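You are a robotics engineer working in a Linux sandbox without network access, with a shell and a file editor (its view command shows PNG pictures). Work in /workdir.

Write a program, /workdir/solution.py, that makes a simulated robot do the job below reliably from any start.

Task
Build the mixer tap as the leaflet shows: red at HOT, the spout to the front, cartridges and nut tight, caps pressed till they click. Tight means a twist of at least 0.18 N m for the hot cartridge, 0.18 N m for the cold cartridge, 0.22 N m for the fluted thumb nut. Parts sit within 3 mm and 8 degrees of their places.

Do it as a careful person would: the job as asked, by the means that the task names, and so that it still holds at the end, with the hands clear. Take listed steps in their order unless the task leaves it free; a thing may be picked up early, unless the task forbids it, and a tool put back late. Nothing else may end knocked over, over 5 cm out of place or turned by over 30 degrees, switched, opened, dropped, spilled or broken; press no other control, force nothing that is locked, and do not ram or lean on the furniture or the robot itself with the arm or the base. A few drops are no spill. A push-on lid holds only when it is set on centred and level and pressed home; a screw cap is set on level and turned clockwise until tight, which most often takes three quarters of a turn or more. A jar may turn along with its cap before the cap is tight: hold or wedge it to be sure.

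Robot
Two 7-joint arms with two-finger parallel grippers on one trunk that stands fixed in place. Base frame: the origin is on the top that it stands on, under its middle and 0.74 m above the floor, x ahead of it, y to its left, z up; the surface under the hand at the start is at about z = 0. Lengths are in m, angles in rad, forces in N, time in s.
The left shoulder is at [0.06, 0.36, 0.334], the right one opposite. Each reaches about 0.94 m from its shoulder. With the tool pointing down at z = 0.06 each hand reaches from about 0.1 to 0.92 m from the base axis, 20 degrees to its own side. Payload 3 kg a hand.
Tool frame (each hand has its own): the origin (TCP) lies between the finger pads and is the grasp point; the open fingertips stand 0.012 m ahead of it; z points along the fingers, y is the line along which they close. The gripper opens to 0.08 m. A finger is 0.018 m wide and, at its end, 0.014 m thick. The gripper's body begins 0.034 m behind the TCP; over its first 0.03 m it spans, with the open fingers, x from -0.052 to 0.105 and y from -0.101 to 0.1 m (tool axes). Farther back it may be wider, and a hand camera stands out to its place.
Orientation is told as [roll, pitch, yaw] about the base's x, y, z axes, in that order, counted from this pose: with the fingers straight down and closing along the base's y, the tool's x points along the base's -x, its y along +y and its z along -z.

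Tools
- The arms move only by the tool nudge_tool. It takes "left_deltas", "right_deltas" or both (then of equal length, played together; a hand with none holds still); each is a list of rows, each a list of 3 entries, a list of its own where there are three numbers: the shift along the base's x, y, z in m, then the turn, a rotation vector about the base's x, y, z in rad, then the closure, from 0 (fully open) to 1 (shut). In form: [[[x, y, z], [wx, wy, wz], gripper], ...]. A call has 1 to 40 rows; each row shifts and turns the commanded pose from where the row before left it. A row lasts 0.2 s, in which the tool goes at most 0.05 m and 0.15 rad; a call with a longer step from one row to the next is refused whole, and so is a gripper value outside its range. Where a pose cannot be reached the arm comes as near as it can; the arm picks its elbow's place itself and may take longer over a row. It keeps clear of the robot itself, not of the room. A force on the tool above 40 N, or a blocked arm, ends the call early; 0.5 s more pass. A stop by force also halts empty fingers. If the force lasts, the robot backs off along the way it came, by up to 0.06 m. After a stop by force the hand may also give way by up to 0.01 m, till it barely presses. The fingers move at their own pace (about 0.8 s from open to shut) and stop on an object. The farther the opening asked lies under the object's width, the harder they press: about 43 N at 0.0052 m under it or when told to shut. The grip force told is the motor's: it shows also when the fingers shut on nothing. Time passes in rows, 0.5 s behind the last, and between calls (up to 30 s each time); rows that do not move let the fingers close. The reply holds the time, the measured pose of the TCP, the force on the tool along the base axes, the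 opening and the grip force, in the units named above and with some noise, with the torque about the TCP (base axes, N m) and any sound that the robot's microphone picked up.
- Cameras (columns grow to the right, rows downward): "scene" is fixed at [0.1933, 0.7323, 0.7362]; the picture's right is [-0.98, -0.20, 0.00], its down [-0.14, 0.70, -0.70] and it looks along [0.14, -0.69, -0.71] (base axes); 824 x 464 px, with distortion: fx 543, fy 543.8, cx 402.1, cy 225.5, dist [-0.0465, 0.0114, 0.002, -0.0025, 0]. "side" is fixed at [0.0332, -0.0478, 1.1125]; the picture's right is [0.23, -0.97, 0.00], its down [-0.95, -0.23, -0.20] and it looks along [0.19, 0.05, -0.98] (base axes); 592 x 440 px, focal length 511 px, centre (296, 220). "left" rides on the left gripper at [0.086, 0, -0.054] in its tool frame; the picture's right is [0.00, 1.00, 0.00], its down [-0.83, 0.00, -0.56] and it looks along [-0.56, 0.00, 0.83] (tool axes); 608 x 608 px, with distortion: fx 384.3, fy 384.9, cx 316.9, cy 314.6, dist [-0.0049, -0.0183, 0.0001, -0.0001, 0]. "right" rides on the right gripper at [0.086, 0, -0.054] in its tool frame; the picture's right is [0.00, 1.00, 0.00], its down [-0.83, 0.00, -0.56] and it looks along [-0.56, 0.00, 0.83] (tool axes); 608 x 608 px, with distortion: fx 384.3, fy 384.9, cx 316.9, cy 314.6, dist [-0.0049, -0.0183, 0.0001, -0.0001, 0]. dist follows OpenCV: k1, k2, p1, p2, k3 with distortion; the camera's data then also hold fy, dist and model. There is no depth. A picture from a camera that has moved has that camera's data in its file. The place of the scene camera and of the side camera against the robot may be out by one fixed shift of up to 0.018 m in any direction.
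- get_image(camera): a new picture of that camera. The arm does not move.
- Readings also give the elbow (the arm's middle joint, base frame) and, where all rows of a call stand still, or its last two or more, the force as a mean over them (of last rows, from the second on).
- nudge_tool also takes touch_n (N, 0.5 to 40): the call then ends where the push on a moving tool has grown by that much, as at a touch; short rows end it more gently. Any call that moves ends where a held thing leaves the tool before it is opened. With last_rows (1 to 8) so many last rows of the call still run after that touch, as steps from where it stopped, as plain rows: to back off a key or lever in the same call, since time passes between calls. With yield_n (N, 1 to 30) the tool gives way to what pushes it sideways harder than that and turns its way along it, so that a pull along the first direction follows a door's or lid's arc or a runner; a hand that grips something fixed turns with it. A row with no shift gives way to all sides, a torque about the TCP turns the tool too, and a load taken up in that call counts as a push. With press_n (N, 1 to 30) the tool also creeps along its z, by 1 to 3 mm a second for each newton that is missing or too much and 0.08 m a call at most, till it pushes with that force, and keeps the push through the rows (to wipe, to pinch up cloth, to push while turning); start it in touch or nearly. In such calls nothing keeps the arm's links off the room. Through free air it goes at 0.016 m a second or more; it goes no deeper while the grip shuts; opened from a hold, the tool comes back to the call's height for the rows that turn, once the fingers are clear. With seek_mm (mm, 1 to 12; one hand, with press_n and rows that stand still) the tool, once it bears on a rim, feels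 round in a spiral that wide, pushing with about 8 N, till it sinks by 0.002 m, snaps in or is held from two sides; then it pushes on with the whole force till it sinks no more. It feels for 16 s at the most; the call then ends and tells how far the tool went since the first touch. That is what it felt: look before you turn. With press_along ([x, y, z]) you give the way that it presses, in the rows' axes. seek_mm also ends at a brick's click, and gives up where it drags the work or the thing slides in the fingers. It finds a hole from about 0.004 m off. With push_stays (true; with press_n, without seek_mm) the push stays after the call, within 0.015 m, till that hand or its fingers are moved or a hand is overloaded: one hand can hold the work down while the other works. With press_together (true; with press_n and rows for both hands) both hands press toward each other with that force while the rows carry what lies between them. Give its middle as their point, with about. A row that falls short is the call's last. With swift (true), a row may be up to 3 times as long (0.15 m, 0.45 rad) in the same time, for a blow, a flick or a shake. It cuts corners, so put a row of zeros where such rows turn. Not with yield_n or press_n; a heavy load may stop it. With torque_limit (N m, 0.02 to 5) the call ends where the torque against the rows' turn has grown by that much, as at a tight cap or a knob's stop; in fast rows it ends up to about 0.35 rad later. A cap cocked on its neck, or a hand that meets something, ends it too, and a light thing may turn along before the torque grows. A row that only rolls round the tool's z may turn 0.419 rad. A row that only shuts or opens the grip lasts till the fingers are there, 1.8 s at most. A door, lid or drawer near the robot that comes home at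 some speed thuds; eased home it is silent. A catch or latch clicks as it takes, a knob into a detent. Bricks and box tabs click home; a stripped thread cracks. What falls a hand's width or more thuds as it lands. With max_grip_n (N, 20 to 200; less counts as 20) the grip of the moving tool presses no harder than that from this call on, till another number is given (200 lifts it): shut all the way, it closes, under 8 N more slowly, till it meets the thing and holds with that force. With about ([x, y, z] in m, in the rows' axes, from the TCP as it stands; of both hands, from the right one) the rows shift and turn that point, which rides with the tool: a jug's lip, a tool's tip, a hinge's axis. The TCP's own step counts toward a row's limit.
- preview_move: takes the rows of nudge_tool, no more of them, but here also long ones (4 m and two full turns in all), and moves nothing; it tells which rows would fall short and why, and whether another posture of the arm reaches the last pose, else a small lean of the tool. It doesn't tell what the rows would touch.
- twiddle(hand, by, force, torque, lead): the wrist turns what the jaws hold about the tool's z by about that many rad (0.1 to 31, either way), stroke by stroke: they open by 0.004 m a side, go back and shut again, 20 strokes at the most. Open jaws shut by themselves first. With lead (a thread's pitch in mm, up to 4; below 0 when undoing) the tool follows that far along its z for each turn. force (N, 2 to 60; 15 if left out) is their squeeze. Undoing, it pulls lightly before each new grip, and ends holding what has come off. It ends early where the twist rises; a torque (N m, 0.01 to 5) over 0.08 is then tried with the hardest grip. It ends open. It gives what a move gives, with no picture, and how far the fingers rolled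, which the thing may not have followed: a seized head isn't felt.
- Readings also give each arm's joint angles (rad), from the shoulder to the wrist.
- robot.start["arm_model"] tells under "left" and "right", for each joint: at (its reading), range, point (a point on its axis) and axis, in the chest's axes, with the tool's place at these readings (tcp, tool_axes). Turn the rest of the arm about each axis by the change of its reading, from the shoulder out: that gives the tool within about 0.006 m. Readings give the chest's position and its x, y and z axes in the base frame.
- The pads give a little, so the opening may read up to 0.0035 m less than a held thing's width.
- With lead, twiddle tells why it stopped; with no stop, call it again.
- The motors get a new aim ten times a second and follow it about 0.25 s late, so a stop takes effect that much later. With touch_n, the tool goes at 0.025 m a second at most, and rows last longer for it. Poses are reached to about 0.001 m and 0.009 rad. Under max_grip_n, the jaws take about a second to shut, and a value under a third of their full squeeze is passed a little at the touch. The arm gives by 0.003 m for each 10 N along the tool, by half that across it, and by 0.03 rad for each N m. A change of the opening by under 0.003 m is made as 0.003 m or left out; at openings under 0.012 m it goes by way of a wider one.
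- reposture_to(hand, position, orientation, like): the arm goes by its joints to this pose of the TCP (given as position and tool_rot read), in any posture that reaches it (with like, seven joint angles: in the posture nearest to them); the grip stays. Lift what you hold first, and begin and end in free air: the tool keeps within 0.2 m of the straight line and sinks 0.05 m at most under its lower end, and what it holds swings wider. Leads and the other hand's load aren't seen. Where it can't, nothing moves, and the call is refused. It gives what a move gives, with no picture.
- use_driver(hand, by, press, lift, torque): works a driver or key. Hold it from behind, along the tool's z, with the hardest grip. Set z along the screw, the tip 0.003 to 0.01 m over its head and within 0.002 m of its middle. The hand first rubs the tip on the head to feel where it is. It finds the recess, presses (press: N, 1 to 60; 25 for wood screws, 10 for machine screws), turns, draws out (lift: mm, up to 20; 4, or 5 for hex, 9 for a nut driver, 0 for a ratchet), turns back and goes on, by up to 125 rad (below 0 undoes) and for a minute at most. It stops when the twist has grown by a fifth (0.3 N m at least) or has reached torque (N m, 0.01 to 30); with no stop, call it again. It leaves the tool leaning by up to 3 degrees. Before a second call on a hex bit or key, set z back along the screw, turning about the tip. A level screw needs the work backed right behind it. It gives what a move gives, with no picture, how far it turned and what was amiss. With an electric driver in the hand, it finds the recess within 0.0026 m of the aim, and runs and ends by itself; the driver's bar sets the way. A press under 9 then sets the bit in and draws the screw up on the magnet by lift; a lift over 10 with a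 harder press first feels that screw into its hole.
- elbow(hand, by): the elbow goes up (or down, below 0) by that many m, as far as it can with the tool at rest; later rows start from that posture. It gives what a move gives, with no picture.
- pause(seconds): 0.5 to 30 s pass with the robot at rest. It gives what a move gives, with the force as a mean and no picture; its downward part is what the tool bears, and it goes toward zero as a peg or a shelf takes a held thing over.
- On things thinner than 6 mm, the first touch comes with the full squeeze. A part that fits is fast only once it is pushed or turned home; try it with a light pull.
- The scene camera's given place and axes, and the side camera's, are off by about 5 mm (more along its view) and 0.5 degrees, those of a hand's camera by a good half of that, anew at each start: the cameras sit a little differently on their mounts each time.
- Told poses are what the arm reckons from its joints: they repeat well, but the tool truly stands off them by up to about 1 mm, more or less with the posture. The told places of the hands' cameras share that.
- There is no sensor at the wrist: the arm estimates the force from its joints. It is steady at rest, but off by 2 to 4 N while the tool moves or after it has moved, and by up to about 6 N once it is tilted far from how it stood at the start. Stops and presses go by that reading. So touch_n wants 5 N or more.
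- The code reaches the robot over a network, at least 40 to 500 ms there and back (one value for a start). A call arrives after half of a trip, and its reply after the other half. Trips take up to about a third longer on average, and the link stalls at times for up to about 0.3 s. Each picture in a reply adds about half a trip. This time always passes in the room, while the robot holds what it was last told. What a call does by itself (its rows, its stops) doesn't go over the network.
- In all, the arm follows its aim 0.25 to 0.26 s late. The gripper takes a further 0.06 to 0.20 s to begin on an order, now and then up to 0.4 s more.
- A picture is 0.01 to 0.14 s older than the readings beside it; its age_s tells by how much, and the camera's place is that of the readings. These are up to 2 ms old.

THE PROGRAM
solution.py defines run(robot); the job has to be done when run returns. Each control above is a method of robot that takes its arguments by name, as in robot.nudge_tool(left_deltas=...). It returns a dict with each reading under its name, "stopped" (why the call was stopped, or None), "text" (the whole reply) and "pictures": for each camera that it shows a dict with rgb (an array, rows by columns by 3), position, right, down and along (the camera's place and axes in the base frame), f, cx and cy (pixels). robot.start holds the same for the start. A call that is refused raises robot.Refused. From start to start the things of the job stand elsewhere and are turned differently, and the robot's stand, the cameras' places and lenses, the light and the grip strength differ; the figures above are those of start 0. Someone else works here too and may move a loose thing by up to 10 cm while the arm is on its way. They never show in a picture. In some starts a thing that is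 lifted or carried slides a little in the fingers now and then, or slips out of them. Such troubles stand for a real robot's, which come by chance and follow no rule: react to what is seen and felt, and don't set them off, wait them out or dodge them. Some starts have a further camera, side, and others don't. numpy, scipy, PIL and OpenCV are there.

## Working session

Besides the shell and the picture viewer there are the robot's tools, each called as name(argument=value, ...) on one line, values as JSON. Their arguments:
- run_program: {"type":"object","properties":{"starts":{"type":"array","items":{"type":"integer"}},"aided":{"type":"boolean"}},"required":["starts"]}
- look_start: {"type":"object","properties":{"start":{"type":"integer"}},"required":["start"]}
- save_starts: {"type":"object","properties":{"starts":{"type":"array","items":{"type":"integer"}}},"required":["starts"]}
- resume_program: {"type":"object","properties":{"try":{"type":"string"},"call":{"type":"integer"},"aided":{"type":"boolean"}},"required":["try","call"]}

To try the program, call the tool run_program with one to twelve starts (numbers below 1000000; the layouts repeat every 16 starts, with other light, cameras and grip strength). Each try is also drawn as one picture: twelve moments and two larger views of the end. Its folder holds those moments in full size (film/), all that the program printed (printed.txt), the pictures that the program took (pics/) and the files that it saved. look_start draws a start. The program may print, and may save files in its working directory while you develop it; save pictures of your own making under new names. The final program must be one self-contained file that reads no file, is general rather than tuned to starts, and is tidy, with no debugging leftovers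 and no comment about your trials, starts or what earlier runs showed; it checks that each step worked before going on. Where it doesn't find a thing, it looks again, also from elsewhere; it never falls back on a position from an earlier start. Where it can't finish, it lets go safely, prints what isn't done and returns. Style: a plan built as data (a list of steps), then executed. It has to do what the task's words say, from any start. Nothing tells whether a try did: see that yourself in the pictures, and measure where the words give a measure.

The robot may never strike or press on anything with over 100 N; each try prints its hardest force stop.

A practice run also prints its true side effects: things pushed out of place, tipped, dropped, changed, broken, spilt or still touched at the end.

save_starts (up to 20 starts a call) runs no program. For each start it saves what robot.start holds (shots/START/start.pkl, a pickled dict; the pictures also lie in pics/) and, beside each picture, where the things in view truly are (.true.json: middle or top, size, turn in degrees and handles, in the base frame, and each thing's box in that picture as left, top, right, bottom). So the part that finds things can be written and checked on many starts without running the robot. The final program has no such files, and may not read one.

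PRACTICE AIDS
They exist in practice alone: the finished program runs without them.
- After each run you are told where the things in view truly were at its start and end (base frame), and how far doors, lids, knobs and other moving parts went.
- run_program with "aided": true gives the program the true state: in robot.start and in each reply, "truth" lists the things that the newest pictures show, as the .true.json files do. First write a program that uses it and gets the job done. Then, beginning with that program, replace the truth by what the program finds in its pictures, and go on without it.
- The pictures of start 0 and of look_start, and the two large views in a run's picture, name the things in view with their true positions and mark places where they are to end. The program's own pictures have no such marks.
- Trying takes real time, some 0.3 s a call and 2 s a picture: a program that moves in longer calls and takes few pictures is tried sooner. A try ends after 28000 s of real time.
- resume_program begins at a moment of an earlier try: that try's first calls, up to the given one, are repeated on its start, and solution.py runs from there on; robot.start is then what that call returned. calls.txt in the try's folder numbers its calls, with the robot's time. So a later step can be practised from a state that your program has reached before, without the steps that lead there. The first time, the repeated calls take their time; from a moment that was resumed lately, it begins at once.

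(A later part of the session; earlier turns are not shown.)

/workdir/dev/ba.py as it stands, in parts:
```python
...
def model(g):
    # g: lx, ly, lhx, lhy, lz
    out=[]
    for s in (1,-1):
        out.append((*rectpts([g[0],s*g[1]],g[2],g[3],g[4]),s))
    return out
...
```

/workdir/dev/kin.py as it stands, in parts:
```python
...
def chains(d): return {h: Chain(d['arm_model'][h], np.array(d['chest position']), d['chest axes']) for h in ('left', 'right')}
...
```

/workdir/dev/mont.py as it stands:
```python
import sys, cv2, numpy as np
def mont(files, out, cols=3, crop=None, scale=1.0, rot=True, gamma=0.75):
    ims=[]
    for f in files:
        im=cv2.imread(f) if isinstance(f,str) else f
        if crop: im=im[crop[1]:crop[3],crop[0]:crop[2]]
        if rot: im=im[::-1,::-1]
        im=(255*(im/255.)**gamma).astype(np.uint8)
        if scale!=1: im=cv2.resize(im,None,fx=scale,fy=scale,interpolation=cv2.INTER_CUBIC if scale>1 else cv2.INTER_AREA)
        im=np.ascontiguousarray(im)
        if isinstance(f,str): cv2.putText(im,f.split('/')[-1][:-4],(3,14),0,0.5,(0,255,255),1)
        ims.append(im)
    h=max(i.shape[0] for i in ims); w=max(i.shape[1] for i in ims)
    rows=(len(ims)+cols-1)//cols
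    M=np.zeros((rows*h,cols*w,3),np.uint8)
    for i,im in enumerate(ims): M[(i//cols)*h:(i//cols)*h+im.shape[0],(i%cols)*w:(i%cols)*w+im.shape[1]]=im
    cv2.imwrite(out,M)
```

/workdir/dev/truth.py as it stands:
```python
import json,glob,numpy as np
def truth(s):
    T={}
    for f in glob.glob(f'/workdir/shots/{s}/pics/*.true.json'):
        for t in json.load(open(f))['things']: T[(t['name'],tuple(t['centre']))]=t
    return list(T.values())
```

View /workdir/start0/pics/000_scene.png

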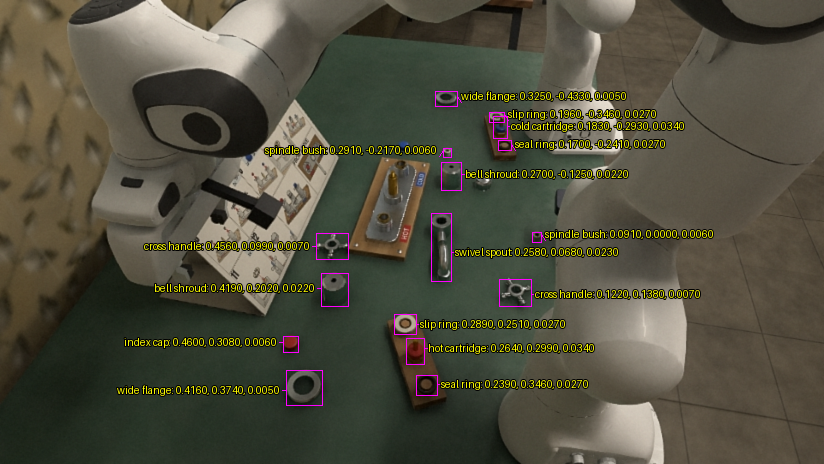

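View /workdir/start0/pics/000_right.png

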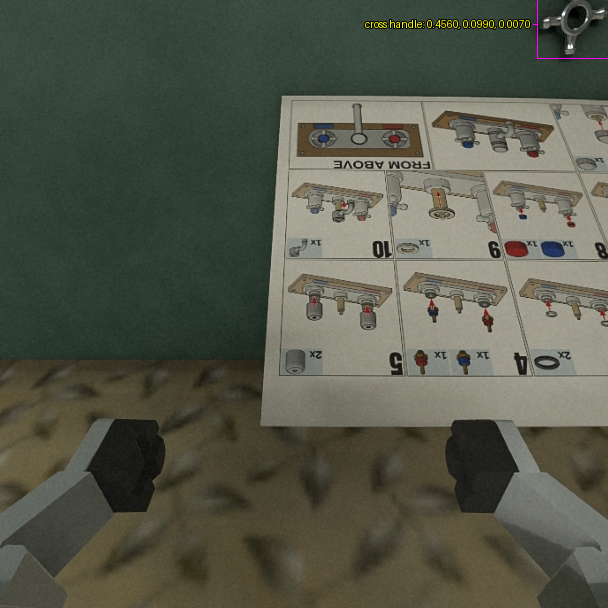

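```bash
cd /workdir; cat > dev/lay.py <<'E'
import sys; sys.path.insert(0,'dev')
from truth import *
import cv2, pickle
ims=[]
for s in range(16):
    T=truth(s); im=np.full((300,520,3),255,np.uint8)
    f=lambda x,y:(int(260-y*330),int(270-x*330))
    for sy in (1,-1): cv2.circle(im,f(.06,.36*sy),int(.088*330),(150,150,150),-1)
    cv2.rectangle(im,f(-.05,.045),f(.055,-.045),(150,150,150),-1)
    names={}
    for t in T:
        n=t['name']; names[n]=names.get(n,0)+1
        c=t['centre']; a=np.radians(t['yaw']); sx,sy=np.array(t['size'][:2])/2
        P=[f(c[0]+np.cos(a)*u*sx-np.sin(a)*v*sy,c[1]+np.sin(a)*u*sx+np.cos(a)*v*sy) for u,v in ((1,1),(1,-1),(-1,-1),(-1,1))]
        cv2.polylines(im,[np.array(P)],True,(0,0,200) if 'hot' in n else (200,0,0) if 'cold' in n else (0,0,0),1)
        cv2.putText(im,n.split()[-1][:2] if 'ring' not in n else n[:2],(f(*c[:2])[0]+6,f(*c[:2])[1]),0,.35,(0,120,0),1)
    cv2.putText(im,str(s)+' n=%d'%len(T),(5,20),0,.6,(0,0,0),1); cv2.rectangle(im,(0,0),(519,299),(0,0,0),1)
    ims.append(im)
    if s==0: print(names)
cv2.imwrite('tmp/lay.png',np.vstack([np.hstack(ims[i*4:i*4+4]) for i in range(4)]))
E
python dev/lay.py; python - <<'E'
import pickle,json,glob
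d=pickle.load(open('/workdir/shots/3/start.pkl','rb')); print(d.keys()); print({k:list(v.keys()) for k,v in d['pictures'].items()})
print(json.load(open('/workdir/shots/3/pics/000_scene.true.json')).keys())
print(d['arm_model']['left'])
for s in range(16):
    d=pickle.load(open(f'/workdir/shots/{s}/start.pkl','rb')); print(s,list(d['pictures']),d['left_position'],d['right_position'],d['chest position'],d['pictures']['left']['rgb'].shape,round(d['pictures']['left']['f']), d['arm_model']['left']['point'][0])
E
```

```text
{'wide flange': 2, 'seal ring': 2, 'bell shroud': 2, 'spindle bush': 2, 'cross handle': 2, 'slip ring': 2, 'swivel spout': 1, 'hot cartridge': 1, 'index cap': 1, 'cold cartridge': 1}
dict_keys(['stopped', 'text', 'time_s', 'left_position', 'left_tool_rot', 'left_force', 'left_ft_torque', 'left_width', 'left_grip_force', 'left_joint angles', 'left_elbow', 'right_position', 'right_tool_rot', 'right_force', 'right_ft_torque', 'right_width', 'right_grip_force', 'right_joint angles', 'right_elbow', 'chest position', 'chest axes', 'pictures', 'arm_model'])
{'scene': ['position', 'right', 'down', 'along', 'f', 'cx', 'cy', 'fy', 'dist', 'model', 'age_s', 'rgb'], 'right': ['position', 'right', 'down', 'along', 'f', 'cx', 'cy', 'fy', 'dist', 'model', 'age_s', 'rgb'], 'left': ['position', 'right', 'down', 'along', 'f', 'cx', 'cy', 'fy', 'dist', 'model', 'age_s', 'rgb'], 'side': ['position', 'right', 'down', 'along', 'f', 'cx', 'cy', 'age_s', 'rgb']}
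dict_keys(['time_s', 'things'])
{'at': [0.08186, -0.35413, 0.14975, 2.31675, 0.0562, 1.17635, 0.20141], 'range': [[-2.86234, 2.86234], [-1.72788, 1.72788], [-2.86234, 2.86234], [0.10472, 3.03687], [-2.86234, 2.86234], [-0.57596, 3.12414], [-3.64774, 2.07694]], 'point': [[0.06, 0.36, 0.0], [0.06, 0.36, 0.0], [-0.0492, 0.369, 0.2964], [0.0261, 0.3504, 0.3247], [0.4035, 0.2689, 0.253], [0.4035, 0.2689, 0.253], [0.4897, 0.2513, 0.1459]], 'axis': [[0.0, 0.0, -1.0], [0.0818, 0.9966, 0.0], [0.3455, -0.0284, -0.938], [0.2204, 0.974, 0.0517], [-0.9044, 0.1842, 0.3848], [0.1995, 0.9799, -0.0001], [0.0005, 0.0, 1.0]], 'slides': [False, False, False, False, False, False, False], 'tcp': [0.4896, 0.2513, 0.0459], 'tool_axes': [[-1.0, -0.0005, 0.0005], [-0.0005, 1.0, 0.0], [-0.0005, 0.0, -1.0]]}
0 ['scene', 'right', 'left', 'side'] [0.5111, 0.352, 0.2774] [0.5735, -0.1241, 0.3586] [0.0001, -0.0001, 0.3339] (608, 608, 3) 384 [0.06, 0.36, 0.0]
1 ['scene', 'right', 'left', 'side'] [0.5482, 0.3568, 0.3226] [0.571, -0.1636, 0.3421] [0.0001, 0.0001, 0.3341] (608, 608, 3) 384 [0.06, 0.36, 0.0]
2 ['scene', 'right', 'left', 'side'] [0.5132, 0.2622, 0.3288] [0.5913, -0.2096, 0.291] [-0.0002, -0.0001, 0.334] (608, 608, 3) 384 [0.06, 0.36, 0.0]
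3 ['scene', 'right', 'left', 'side'] [0.4896, 0.2514, 0.3799] [0.6383, -0.2305, 0.3215] [0.0, 0.0, 0.3341] (608, 608, 3) 384 [0.06, 0.36, 0.0]
4 ['scene', 'right', 'left', 'side'] [0.5556, 0.068, 0.2846] [0.5113, -0.3335, 0.2945] [-0.0, -0.0002, 0.3342] (608, 608, 3) 384 [0.06, 0.36, 0.0]
5 ['scene', 'right', 'left', 'side'] [0.3363, 0.4849, 0.3757] [0.5561, 0.0608, 0.3389] [-0.0002, -0.0, 0.3341] (608, 608, 3) 384 [0.06, 0.36, 0.0]
6 ['scene', 'right', 'left', 'side'] [0.5945, -0.0962, 0.3328] [0.3735, -0.5773, 0.2935] [-0.0001, 0.0002, 0.334] (608, 608, 3) 384 [0.06, 0.36, 0.0]
7 ['scene', 'right', 'left', 'side'] [0.5573, 0.2063, 0.3102] [0.4952, -0.1892, 0.3021] [0.0002, -0.0001, 0.334] (608, 608, 3) 384 [0.06, 0.36, 0.0]
8 ['scene', 'right', 'left', 'side'] [0.4209, 0.3692, 0.3533] [0.557, -0.0548, 0.3582] [-0.0, 0.0001, 0.3338] (608, 608, 3) 384 [0.06, 0.36, 0.0]
9 ['scene', 'right', 'left', 'side'] [0.4736, 0.3367, 0.2999] [0.5083, -0.1554, 0.2965] [0.0001, 0.0001, 0.3339] (608, 608, 3) 384 [0.06, 0.36, 0.0]
10 ['scene', 'right', 'left', 'side'] [0.5755, 0.2686, 0.3244] [0.5436, -0.1911, 0.3855] [0.0001, -0.0001, 0.334] (608, 608, 3) 384 [0.06, 0.36, 0.0]
11 ['scene', 'right', 'left', 'side'] [0.5425, 0.0681, 0.3338] [0.4968, -0.4496, 0.2973] [-0.0001, -0.0, 0.3339] (608, 608, 3) 384 [0.06, 0.36, 0.0]
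12 ['scene', 'right', 'left', 'side'] [0.394, 0.4406, 0.2996] [0.4851, 0.0005, 0.3171] [-0.0001, -0.0, 0.3339] (608, 608, 3) 384 [0.06, 0.36, 0.0]
13 ['scene', 'right', 'left', 'side'] [0.5708, -0.013, 0.3445] [0.5373, -0.4385, 0.3588] [-0.0, -0.0, 0.3341] (608, 608, 3) 384 [0.06, 0.36, 0.0]
14 ['scene', 'right', 'left', 'side'] [0.5573, 0.0571, 0.3481] [0.539, -0.4116, 0.3106] [-0.0001, -0.0001, 0.3339] (608, 608, 3) 384 [0.06, 0.36, 0.0]
15 ['scene', 'right', 'left', 'side'] [0.568, 0.2129, 0.2905] [0.5511, -0.2054, 0.3518] [0.0001, -0.0001, 0.3341] (608, 608, 3) 384 [0.06, 0.36, 0.0]
```

View /workdir/tmp/lay.png

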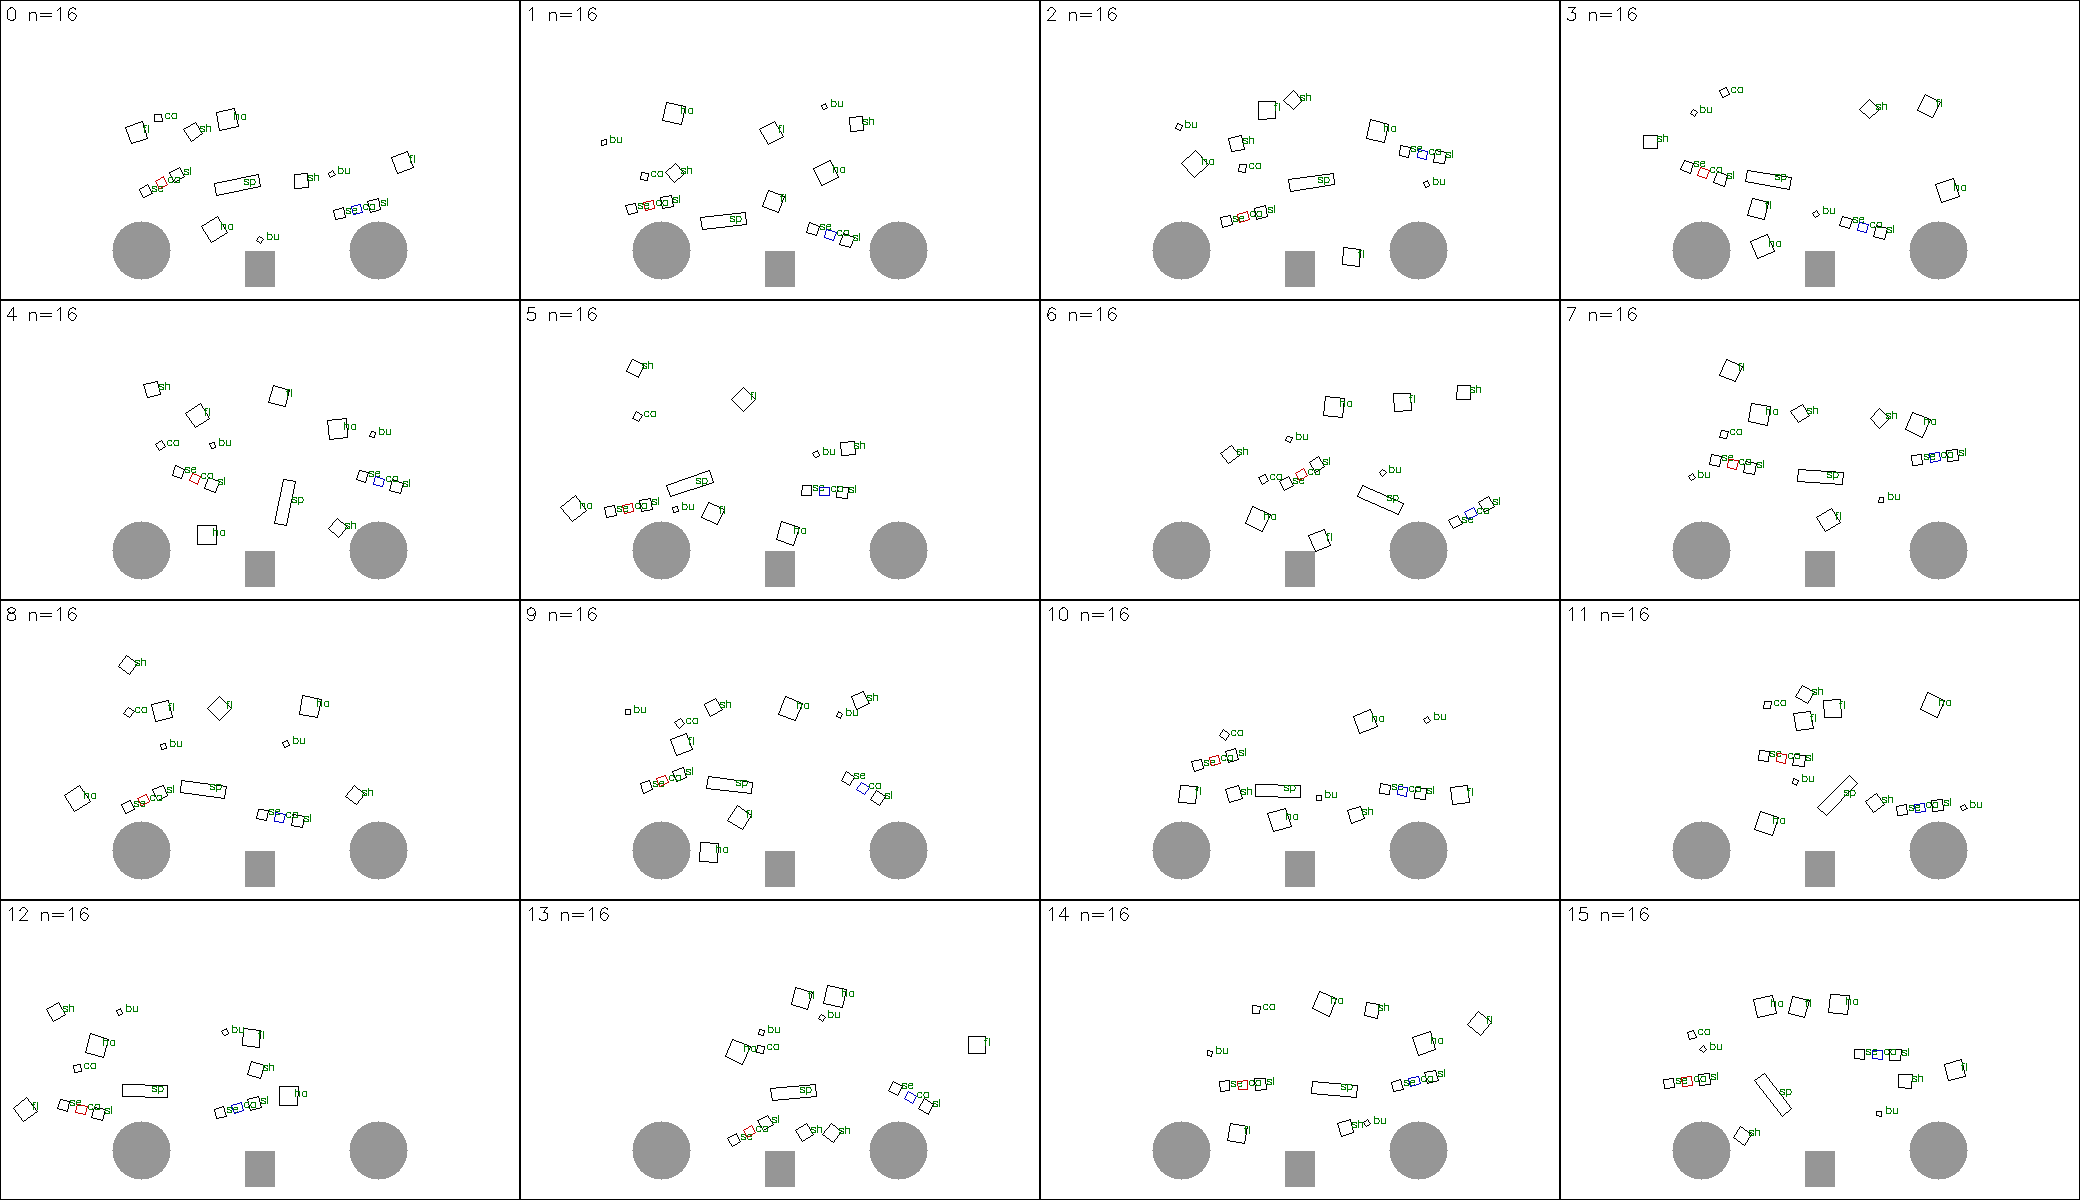

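```bash
cd /workdir; df -h . | tail -1; cat runs/023_start0/calls.txt | tail -12; cat dev/handfit.py | head -12; ls runs/023_start0; cat start0/pics/000_left.json; grep -h -i "reposture" runs/021_start0/calls.txt | tail -5; grep -n -A1 -B1 reposture runs/021_start0/calls.txt | tail -20 | cut -c1-150
```

```text
/dev/vda        252G  1.9G   80G   3% /
160 391.3 s get_image
161 392.8 s nudge_tool
162 394.1 s nudge_tool
163 395.4 s nudge_tool
164 396.7 s nudge_tool
165 398.0 s nudge_tool
166 399.4 s nudge_tool
167 399.6 s get_image
168 400.8 s nudge_tool
169 402.3 s nudge_tool
170 402.5 s get_image
171 402.8 s get_image
import sys,glob,pickle; sys.path.insert(0,'dev')
from vis import *; from mont import mont
def boxes(w):
    B=[(-.03,.03,-.101,.101,-.1,-.034),(-.052,-.02,-.03,.03,-.11,-.055),(.07,.106,-.025,.025,-.095,-.038),(.02,.08,-.012,.012,-.11,-.06)]
    for s in (1,-1):
        B+=[(-.009,.009,s*w/2,s*(w/2+.014),-.01,.012),(-.011,.011,s*w/2,s*(w/2+.024),-.02,-.008),(-.012,.012,s*w/2,s*(w/2+.034),-.034,-.02)]
    return B
def draw(v,p,R,w,k=2):
    im=cv2.resize(v.rgb[...,::-1],None,fx=k,fy=k,interpolation=cv2.INTER_CUBIC)
    for b in boxes(w):
        C=np.array([[x,y,z] for x in b[:2] for y in b[2:4] for z in b[4:]]); uv=v.proj(C@R.T+p)*k+(k-1)/2
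        for i in range(8):
01nut_done.pkl
01nut_done.png
calls.txt
film.png
printed.txt
solution.py
x.pkl
x.png
{"position": [0.4251, 0.3524, 0.3317], "right": [0.0015, 1.0, 0.0003], "down": [0.8257, -0.0014, 0.5641], "along": [0.5641, -0.0005, -0.8258], "f": 384.3, "cx": 316.9, "cy": 314.6, "fy": 384.9, "dist": [-0.0049, -0.0183, 0.0001, -0.0001, 0], "model": "radial", "age_s": 0.084}80 121.7 s reposture_to
81 122.9 s reposture_to
91 136.1 s reposture_to
100 147.3 s reposture_to
109 161.6 s reposture_to
70:70 101.7 s reposture_to
71-71 102.5 s nudge_tool
--
78-78 116.2 s get_image
79:79 119.1 s reposture_to
80:80 121.7 s reposture_to
81:81 122.9 s reposture_to
82-82 124.2 s nudge_tool
--
90-90 133.9 s nudge_tool
91:91 136.1 s reposture_to
92-92 137.2 s nudge_tool
--
99-99 144.3 s nudge_tool
100:100 147.3 s reposture_to
101-101 148.5 s nudge_tool
--
108-108 158.6 s nudge_tool
109:109 161.6 s reposture_to
110-110 162.7 s nudge_tool
```

```bash
cd /workdir; python - <<'E'
import sys; sys.path.insert(0,'dev')
from mont import mont
mont([f'shots/{s}/pics/000_scene.png' for s in (5,6,13,2,9,12)],'tmp/m.png',cols=2,rot=False,scale=1.0)
E
```

```text
(no output)
```

View /workdir/tmp/m.png

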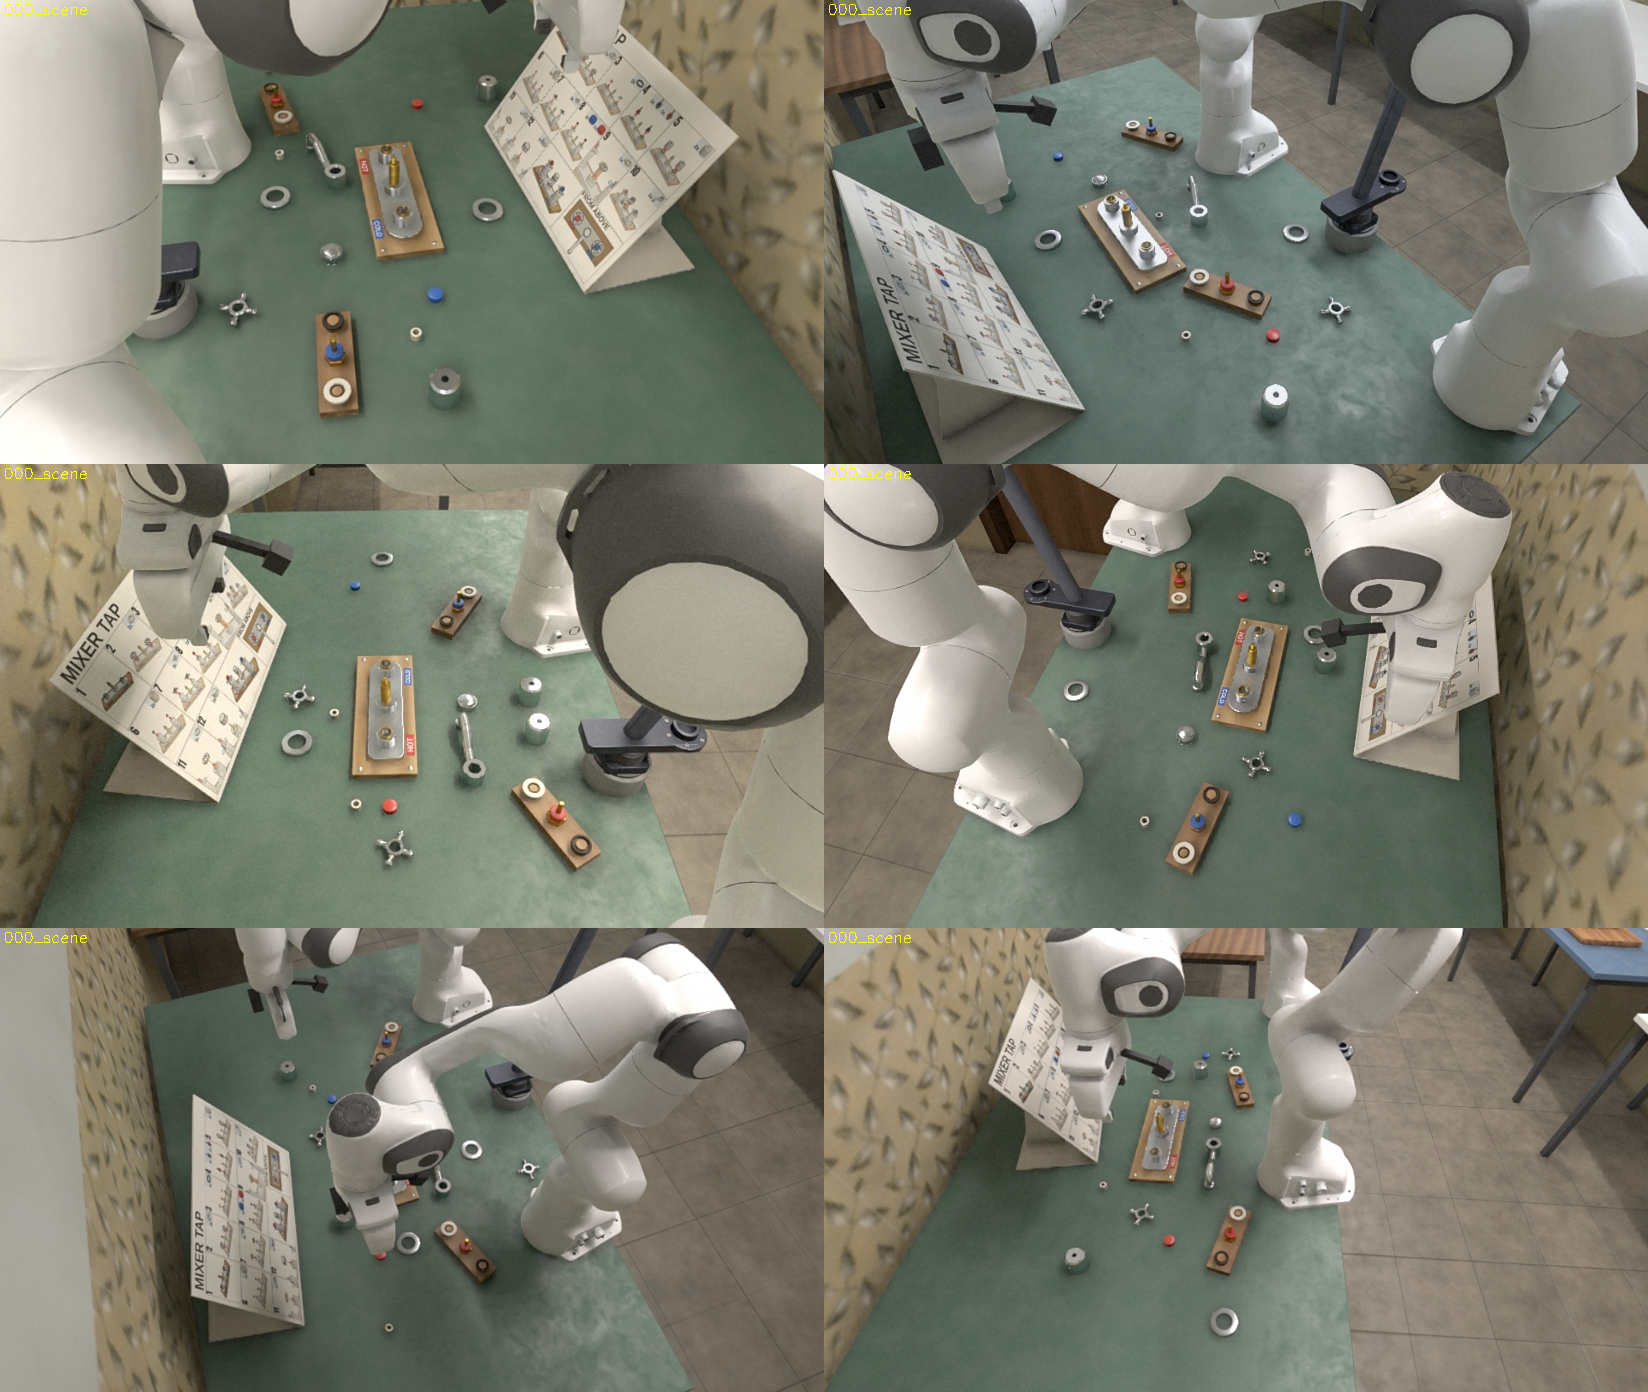

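```bash
mkdir -p /workdir/src && cd /workdir && cat > src/10_geom.py <<'E'
# ---------------------------------------------------------------- geometry

def turn(axis, angle):
    """Rotation matrices about a unit axis, one for each angle."""
    k = np.cross(np.eye(3), axis)
    angle = np.asarray(angle, float)[..., None, None]
    return np.eye(3) + np.sin(angle) * k + (1 - np.cos(angle)) * (k @ k)


def apply(rotation, vector):
    return (rotation @ np.asarray(vector)[..., None])[..., 0]


def wrap(angle, period=2 * np.pi):
    return (angle + period / 2) % period - period / 2


def heading(angle):
    return np.stack([np.cos(angle), np.sin(angle)], -1)


def bearing(vector):
    return float(np.arctan2(vector[1], vector[0]))


def point(xy, z):
    return np.array([xy[0], xy[1], z], float)


def grid(*axes):
    """All combinations of the axes' values, one to a row."""
    return np.stack(np.meshgrid(*axes, indexing='ij'), -1).reshape(-1, len(axes))


def span(reach, step):
    count = int(round(reach / step))
    return np.arange(-count, count + 1) * step


def attitude(yaw, lean=0.0):
    """The tool's axes. A lean tips the hand's body away from its camera, with the jaws level."""
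    return turn(UP, yaw) @ turn([0, 1, 0], lean) @ FINGERS_DOWN


@dataclass(frozen=True)
class Pose:
    at: np.ndarray
    yaw: float
    lean: float = 0.0

    @property
    def axes(self):
        return attitude(self.yaw, self.lean)

    def moved(self, shift):
        return replace(self, at=self.at + shift)

    def level(self, z):
        return replace(self, at=point(self.at, z))


def angle_about(axis, u, v):
    return np.arctan2(np.cross(u, v) @ axis, np.sum(u * v, -1) - (u @ axis) * (v @ axis))


def angles_for_dot(axis, u, v, wanted):
    """The two turns of u about the axis after which u.v has the wanted value."""
    middle = angle_about(axis, u, v)
    size = norm(np.cross(u, axis), axis=-1) * norm(np.cross(v, axis), axis=-1)
    cosine = (wanted - (u @ axis) * (v @ axis)) / (size + 1e-12)
    offset = np.arccos(np.where(abs(cosine) <= 1, cosine, np.nan))
    return middle - offset, middle + offset


class Chain:
    """Forward and inverse kinematics of one arm, in the base frame."""

    def __init__(self, model, chest, chest_axes):
        axes = np.array(chest_axes).T
        self.at = np.array(model['at'])
        self.low, self.high = np.array(model['range']).T
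        self.points = np.array(model['point']) @ axes.T + chest
        self.axes = np.array(model['axis']) @ axes.T
        self.axes /= norm(self.axes, axis=1)[:, None]
        self.tcp = axes @ model['tcp'] + chest
        self.tool = Rotation.from_matrix(axes @ np.array(model['tool_axes']).T).as_matrix()
        self.shoulder = self.points[1]

    def forward(self, joints):
        """The tool's place and axes, and each joint's place and axis."""
        rotation = np.eye(3)
        place = self.points[0] + np.zeros(joints.shape[:-1] + (3,))
        places, axes = [], []
        for i, following in enumerate([*self.points[1:], self.tcp]):
            rotation = rotation @ turn(self.axes[i], joints[..., i] - self.at[i])
            places.append(place)
            axes.append(rotation @ self.axes[i])
            place = place + rotation @ (following - self.points[i])
        return place, rotation @ self.tool, np.stack(places, -2), np.stack(axes, -2)

    def inverse(self, pose, samples=160):
        """The postures that reach a pose, found by sweeping the last joint."""
        a, (_, shoulder, _, elbow, _, wrist, flange) = self.axes, self.points
        d7 = np.linspace(self.low[6], self.high[6], samples) - self.at[6]
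        r7 = pose.axes @ self.tool.T
        r6 = r7 @ turn(a[6], -d7)
        back = shoulder - (pose.at + r7 @ (flange - self.tcp) + r6 @ (wrist - flange))
        upper, lower = shoulder - elbow, wrist - elbow
        found = []
        for d4 in angles_for_dot(a[3], lower, upper, (upper @ upper + lower @ lower - np.sum(back ** 2, -1)) / 2):
            from_forearm = apply(turn(a[3], -d4), upper) - lower
            from_hand = apply(r6.swapaxes(1, 2), back)
            for d6 in angles_for_dot(a[5], from_hand, a[4], from_forearm @ a[4]):
                d5 = angle_about(a[4], apply(turn(a[5], d6), from_hand), from_forearm)
                r3 = r6 @ turn(a[5], -d6) @ turn(a[4], -d5) @ turn(a[3], -d4)
                for d2 in angles_for_dot(a[1], a[2], a[0], r3 @ a[2] @ a[0]):
                    d1 = angle_about(a[0], turn(a[1], d2) @ a[2], r3 @ a[2])
                    d3 = angle_about(a[2], a[3], turn(a[1], -d2) @ turn(a[0], -d1) @ r3 @ a[3])
                    found.append(np.stack([d1, d2, d3, d4, d5, d6, d7], -1))
        middle = (self.low + self.high) / 2
        joints = wrap(np.vstack(found) + self.at - middle) + middle
        return joints[np.all((joints > self.low) & (joints < self.high), 1)]

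    def strain(self, joints):
        """How awkward postures are: twisted out of the arm's plane, or near the joints' ends."""
        margin = np.minimum(joints - self.low, self.high - joints)
        near_end = np.clip(1 - margin / JOINT_MARGINS, 0, None) ** 2
        twist = abs(joints[..., 2]) + 0.5 * abs(joints[..., 4])
        return twist + 3 * near_end.sum(-1) + 3 * np.clip(0.6 - joints[..., 3], 0, None)

    def links(self, joints):
        """Centres of balls of LINK_RADIUS that enclose the arm from the shoulder to the hand."""
        _, _, p, a = self.forward(joints)
        p, a = np.moveaxis(p, -2, 0), np.moveaxis(a, -2, 0)
        balls = [p[1] + side * a[1] for side in (-0.06, 0, 0.06)]
        balls += [p[1] + share * (p[2] - p[1]) for share in (0.3, 0.6, 0.85)]
        balls += [p[3] + side * a[3] for side in (-0.055, 0, 0.055)]
        balls += [p[5] + back * a[4] for back in (0.3, 0.22)]
        balls += [p[5] + back * a[4] + side * a[5] for back in (0.11, 0) for side in (-0.05, 0.05)]
        balls += [p[6] + along * a[6] for along in (0.085, 0.15)]
        return np.stack(balls, -2)


E
python - <<'E'
import sys,pickle; sys.path.insert(0,'/workdir/dev')
from kin import *
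np.set_printoptions(precision=3,suppress=True,linewidth=150)
d=pickle.load(open('/workdir/shots/0/start.pkl','rb')); C=chains(d)
for h in C:
    p,R,P,A=C[h].forward(d[h+'_joint angles']); print(h,p); print(np.c_[P,A])
E
```

```text
left [0.511 0.352 0.277]
[[ 0.06   0.36   0.334  0.     0.    -1.   ]
 [ 0.06   0.36   0.334 -0.005  1.    -0.   ]
 [-0.008  0.36   0.642  0.216  0.001 -0.976]
 [ 0.072  0.358  0.66   0.017  1.     0.005]
 [ 0.423  0.353  0.484 -0.779  0.01   0.627]
 [ 0.423  0.353  0.484  0.013  1.    -0.   ]
 [ 0.511  0.352  0.377  0.     0.     1.   ]]
right [ 0.574 -0.124  0.359]
[[ 0.06  -0.36   0.334  0.     0.     1.   ]
 [ 0.06  -0.36   0.334 -0.342  0.94  -0.   ]
 [ 0.07  -0.357  0.65   0.031  0.011  0.999]
 [ 0.145 -0.322  0.647 -0.418  0.909  0.003]
 [ 0.494 -0.161  0.566  0.829  0.382 -0.408]
 [ 0.494 -0.161  0.566 -0.418  0.908  0.001]
 [ 0.574 -0.124  0.459  0.     0.001 -1.   ]]
```

```bash
cd /workdir && python - <<'E'
import re
s=open('src/10_geom.py').read()
s=s.replace("""        self.shoulder = self.points[1]
""","""        self.shoulder = self.points[1]
        self.backward = np.ones(7)
        self.backward[4] = np.sign(self.axes[4] @ (self.points[3] - self.points[5]))
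        self.backward[6] = np.sign(self.axes[6] @ (self.points[6] - self.tcp))
""")
s=s.replace("p, a = np.moveaxis(p, -2, 0), np.moveaxis(a, -2, 0)","p, a = np.moveaxis(p, -2, 0), np.moveaxis(a * self.backward[:, None], -2, 0)")
open('src/10_geom.py','w').write(s)
import pickle
d=pickle.load(open('/workdir/shots/0/start.pkl','rb')); print(d['arm_model']['right']['range'],d['arm_model']['right']['at'])
E
cat runs/009_start0/printed.txt | cut -c1-260 | head -40; grep -h -i "refus\|no way" runs/*/printed.txt | cut -c1-400 | head
```

```text
[[-2.86234, 2.86234], [-1.72788, 1.72788], [-2.86234, 2.86234], [0.10472, 3.03687], [-2.86234, 2.86234], [-0.57596, 3.12414], [-3.64774, 2.07694]] [0.34889, 0.03351, 0.08255, 1.95808, -0.00227, 1.1507, 0.43092]
Traceback (most recent call last):
  File "solution.py", line 203, in run
    d.pick(h,'seal',[0.239,0.346],0.035,1.0,0.045,0.0285)
    ~~~~~~^^^^^^^^^^^^^^^^^^^^^^^^^^^^^^^^^^^^^^^^^^^^^^^
  File "solution.py", line 192, in pick
    s.width(h,wo); s.rp(h,[*xy,0.16],yaw,pitch); s.go(h,z=z+0.055); s.k+=1; v=V(s.snap(h,f'{s.k:02d}{name}_pre'),CORR[h]); c=locate(v,name,xy); print('located',c*1000)
                   ~~~~^^^^^^^^^^^^^^^^^^^^^^^^
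  File "solution.py", line 189, in rp
    s.call('reposture_to',hand=h,position=[float(x) for x in p],orientation=[0,float(pitch),float(yaw)],like=q.tolist()); s.c[h]=np.array(p,float); s.y[h]=yaw; s.th[h]=pitch
    ~~~~~~^^^^^^^^^^^^^^^^^^^^^^^^^^^^^^^^^^^^^^^^^^^^^^^^^^^^^^^^^^^^^^^^^^^^^^^^^^^^^^^^^^^^^^^^^^^^^^^^^^^^^^^^^^^^^^
  File "solution.py", line 14, in call
    t = time.time(); r = getattr(s.r, name)(**kw)
                         ~~~~~~~~~~~~~~~~~~^^^^^^
Refused: it found no way there; nothing moved
<class '__main__.Robot'> ['Refused', 'start']
REFUSED it found no way there; nothing moved
Refused: it found no way there; nothing moved
Refused: it found no way there; nothing moved
```

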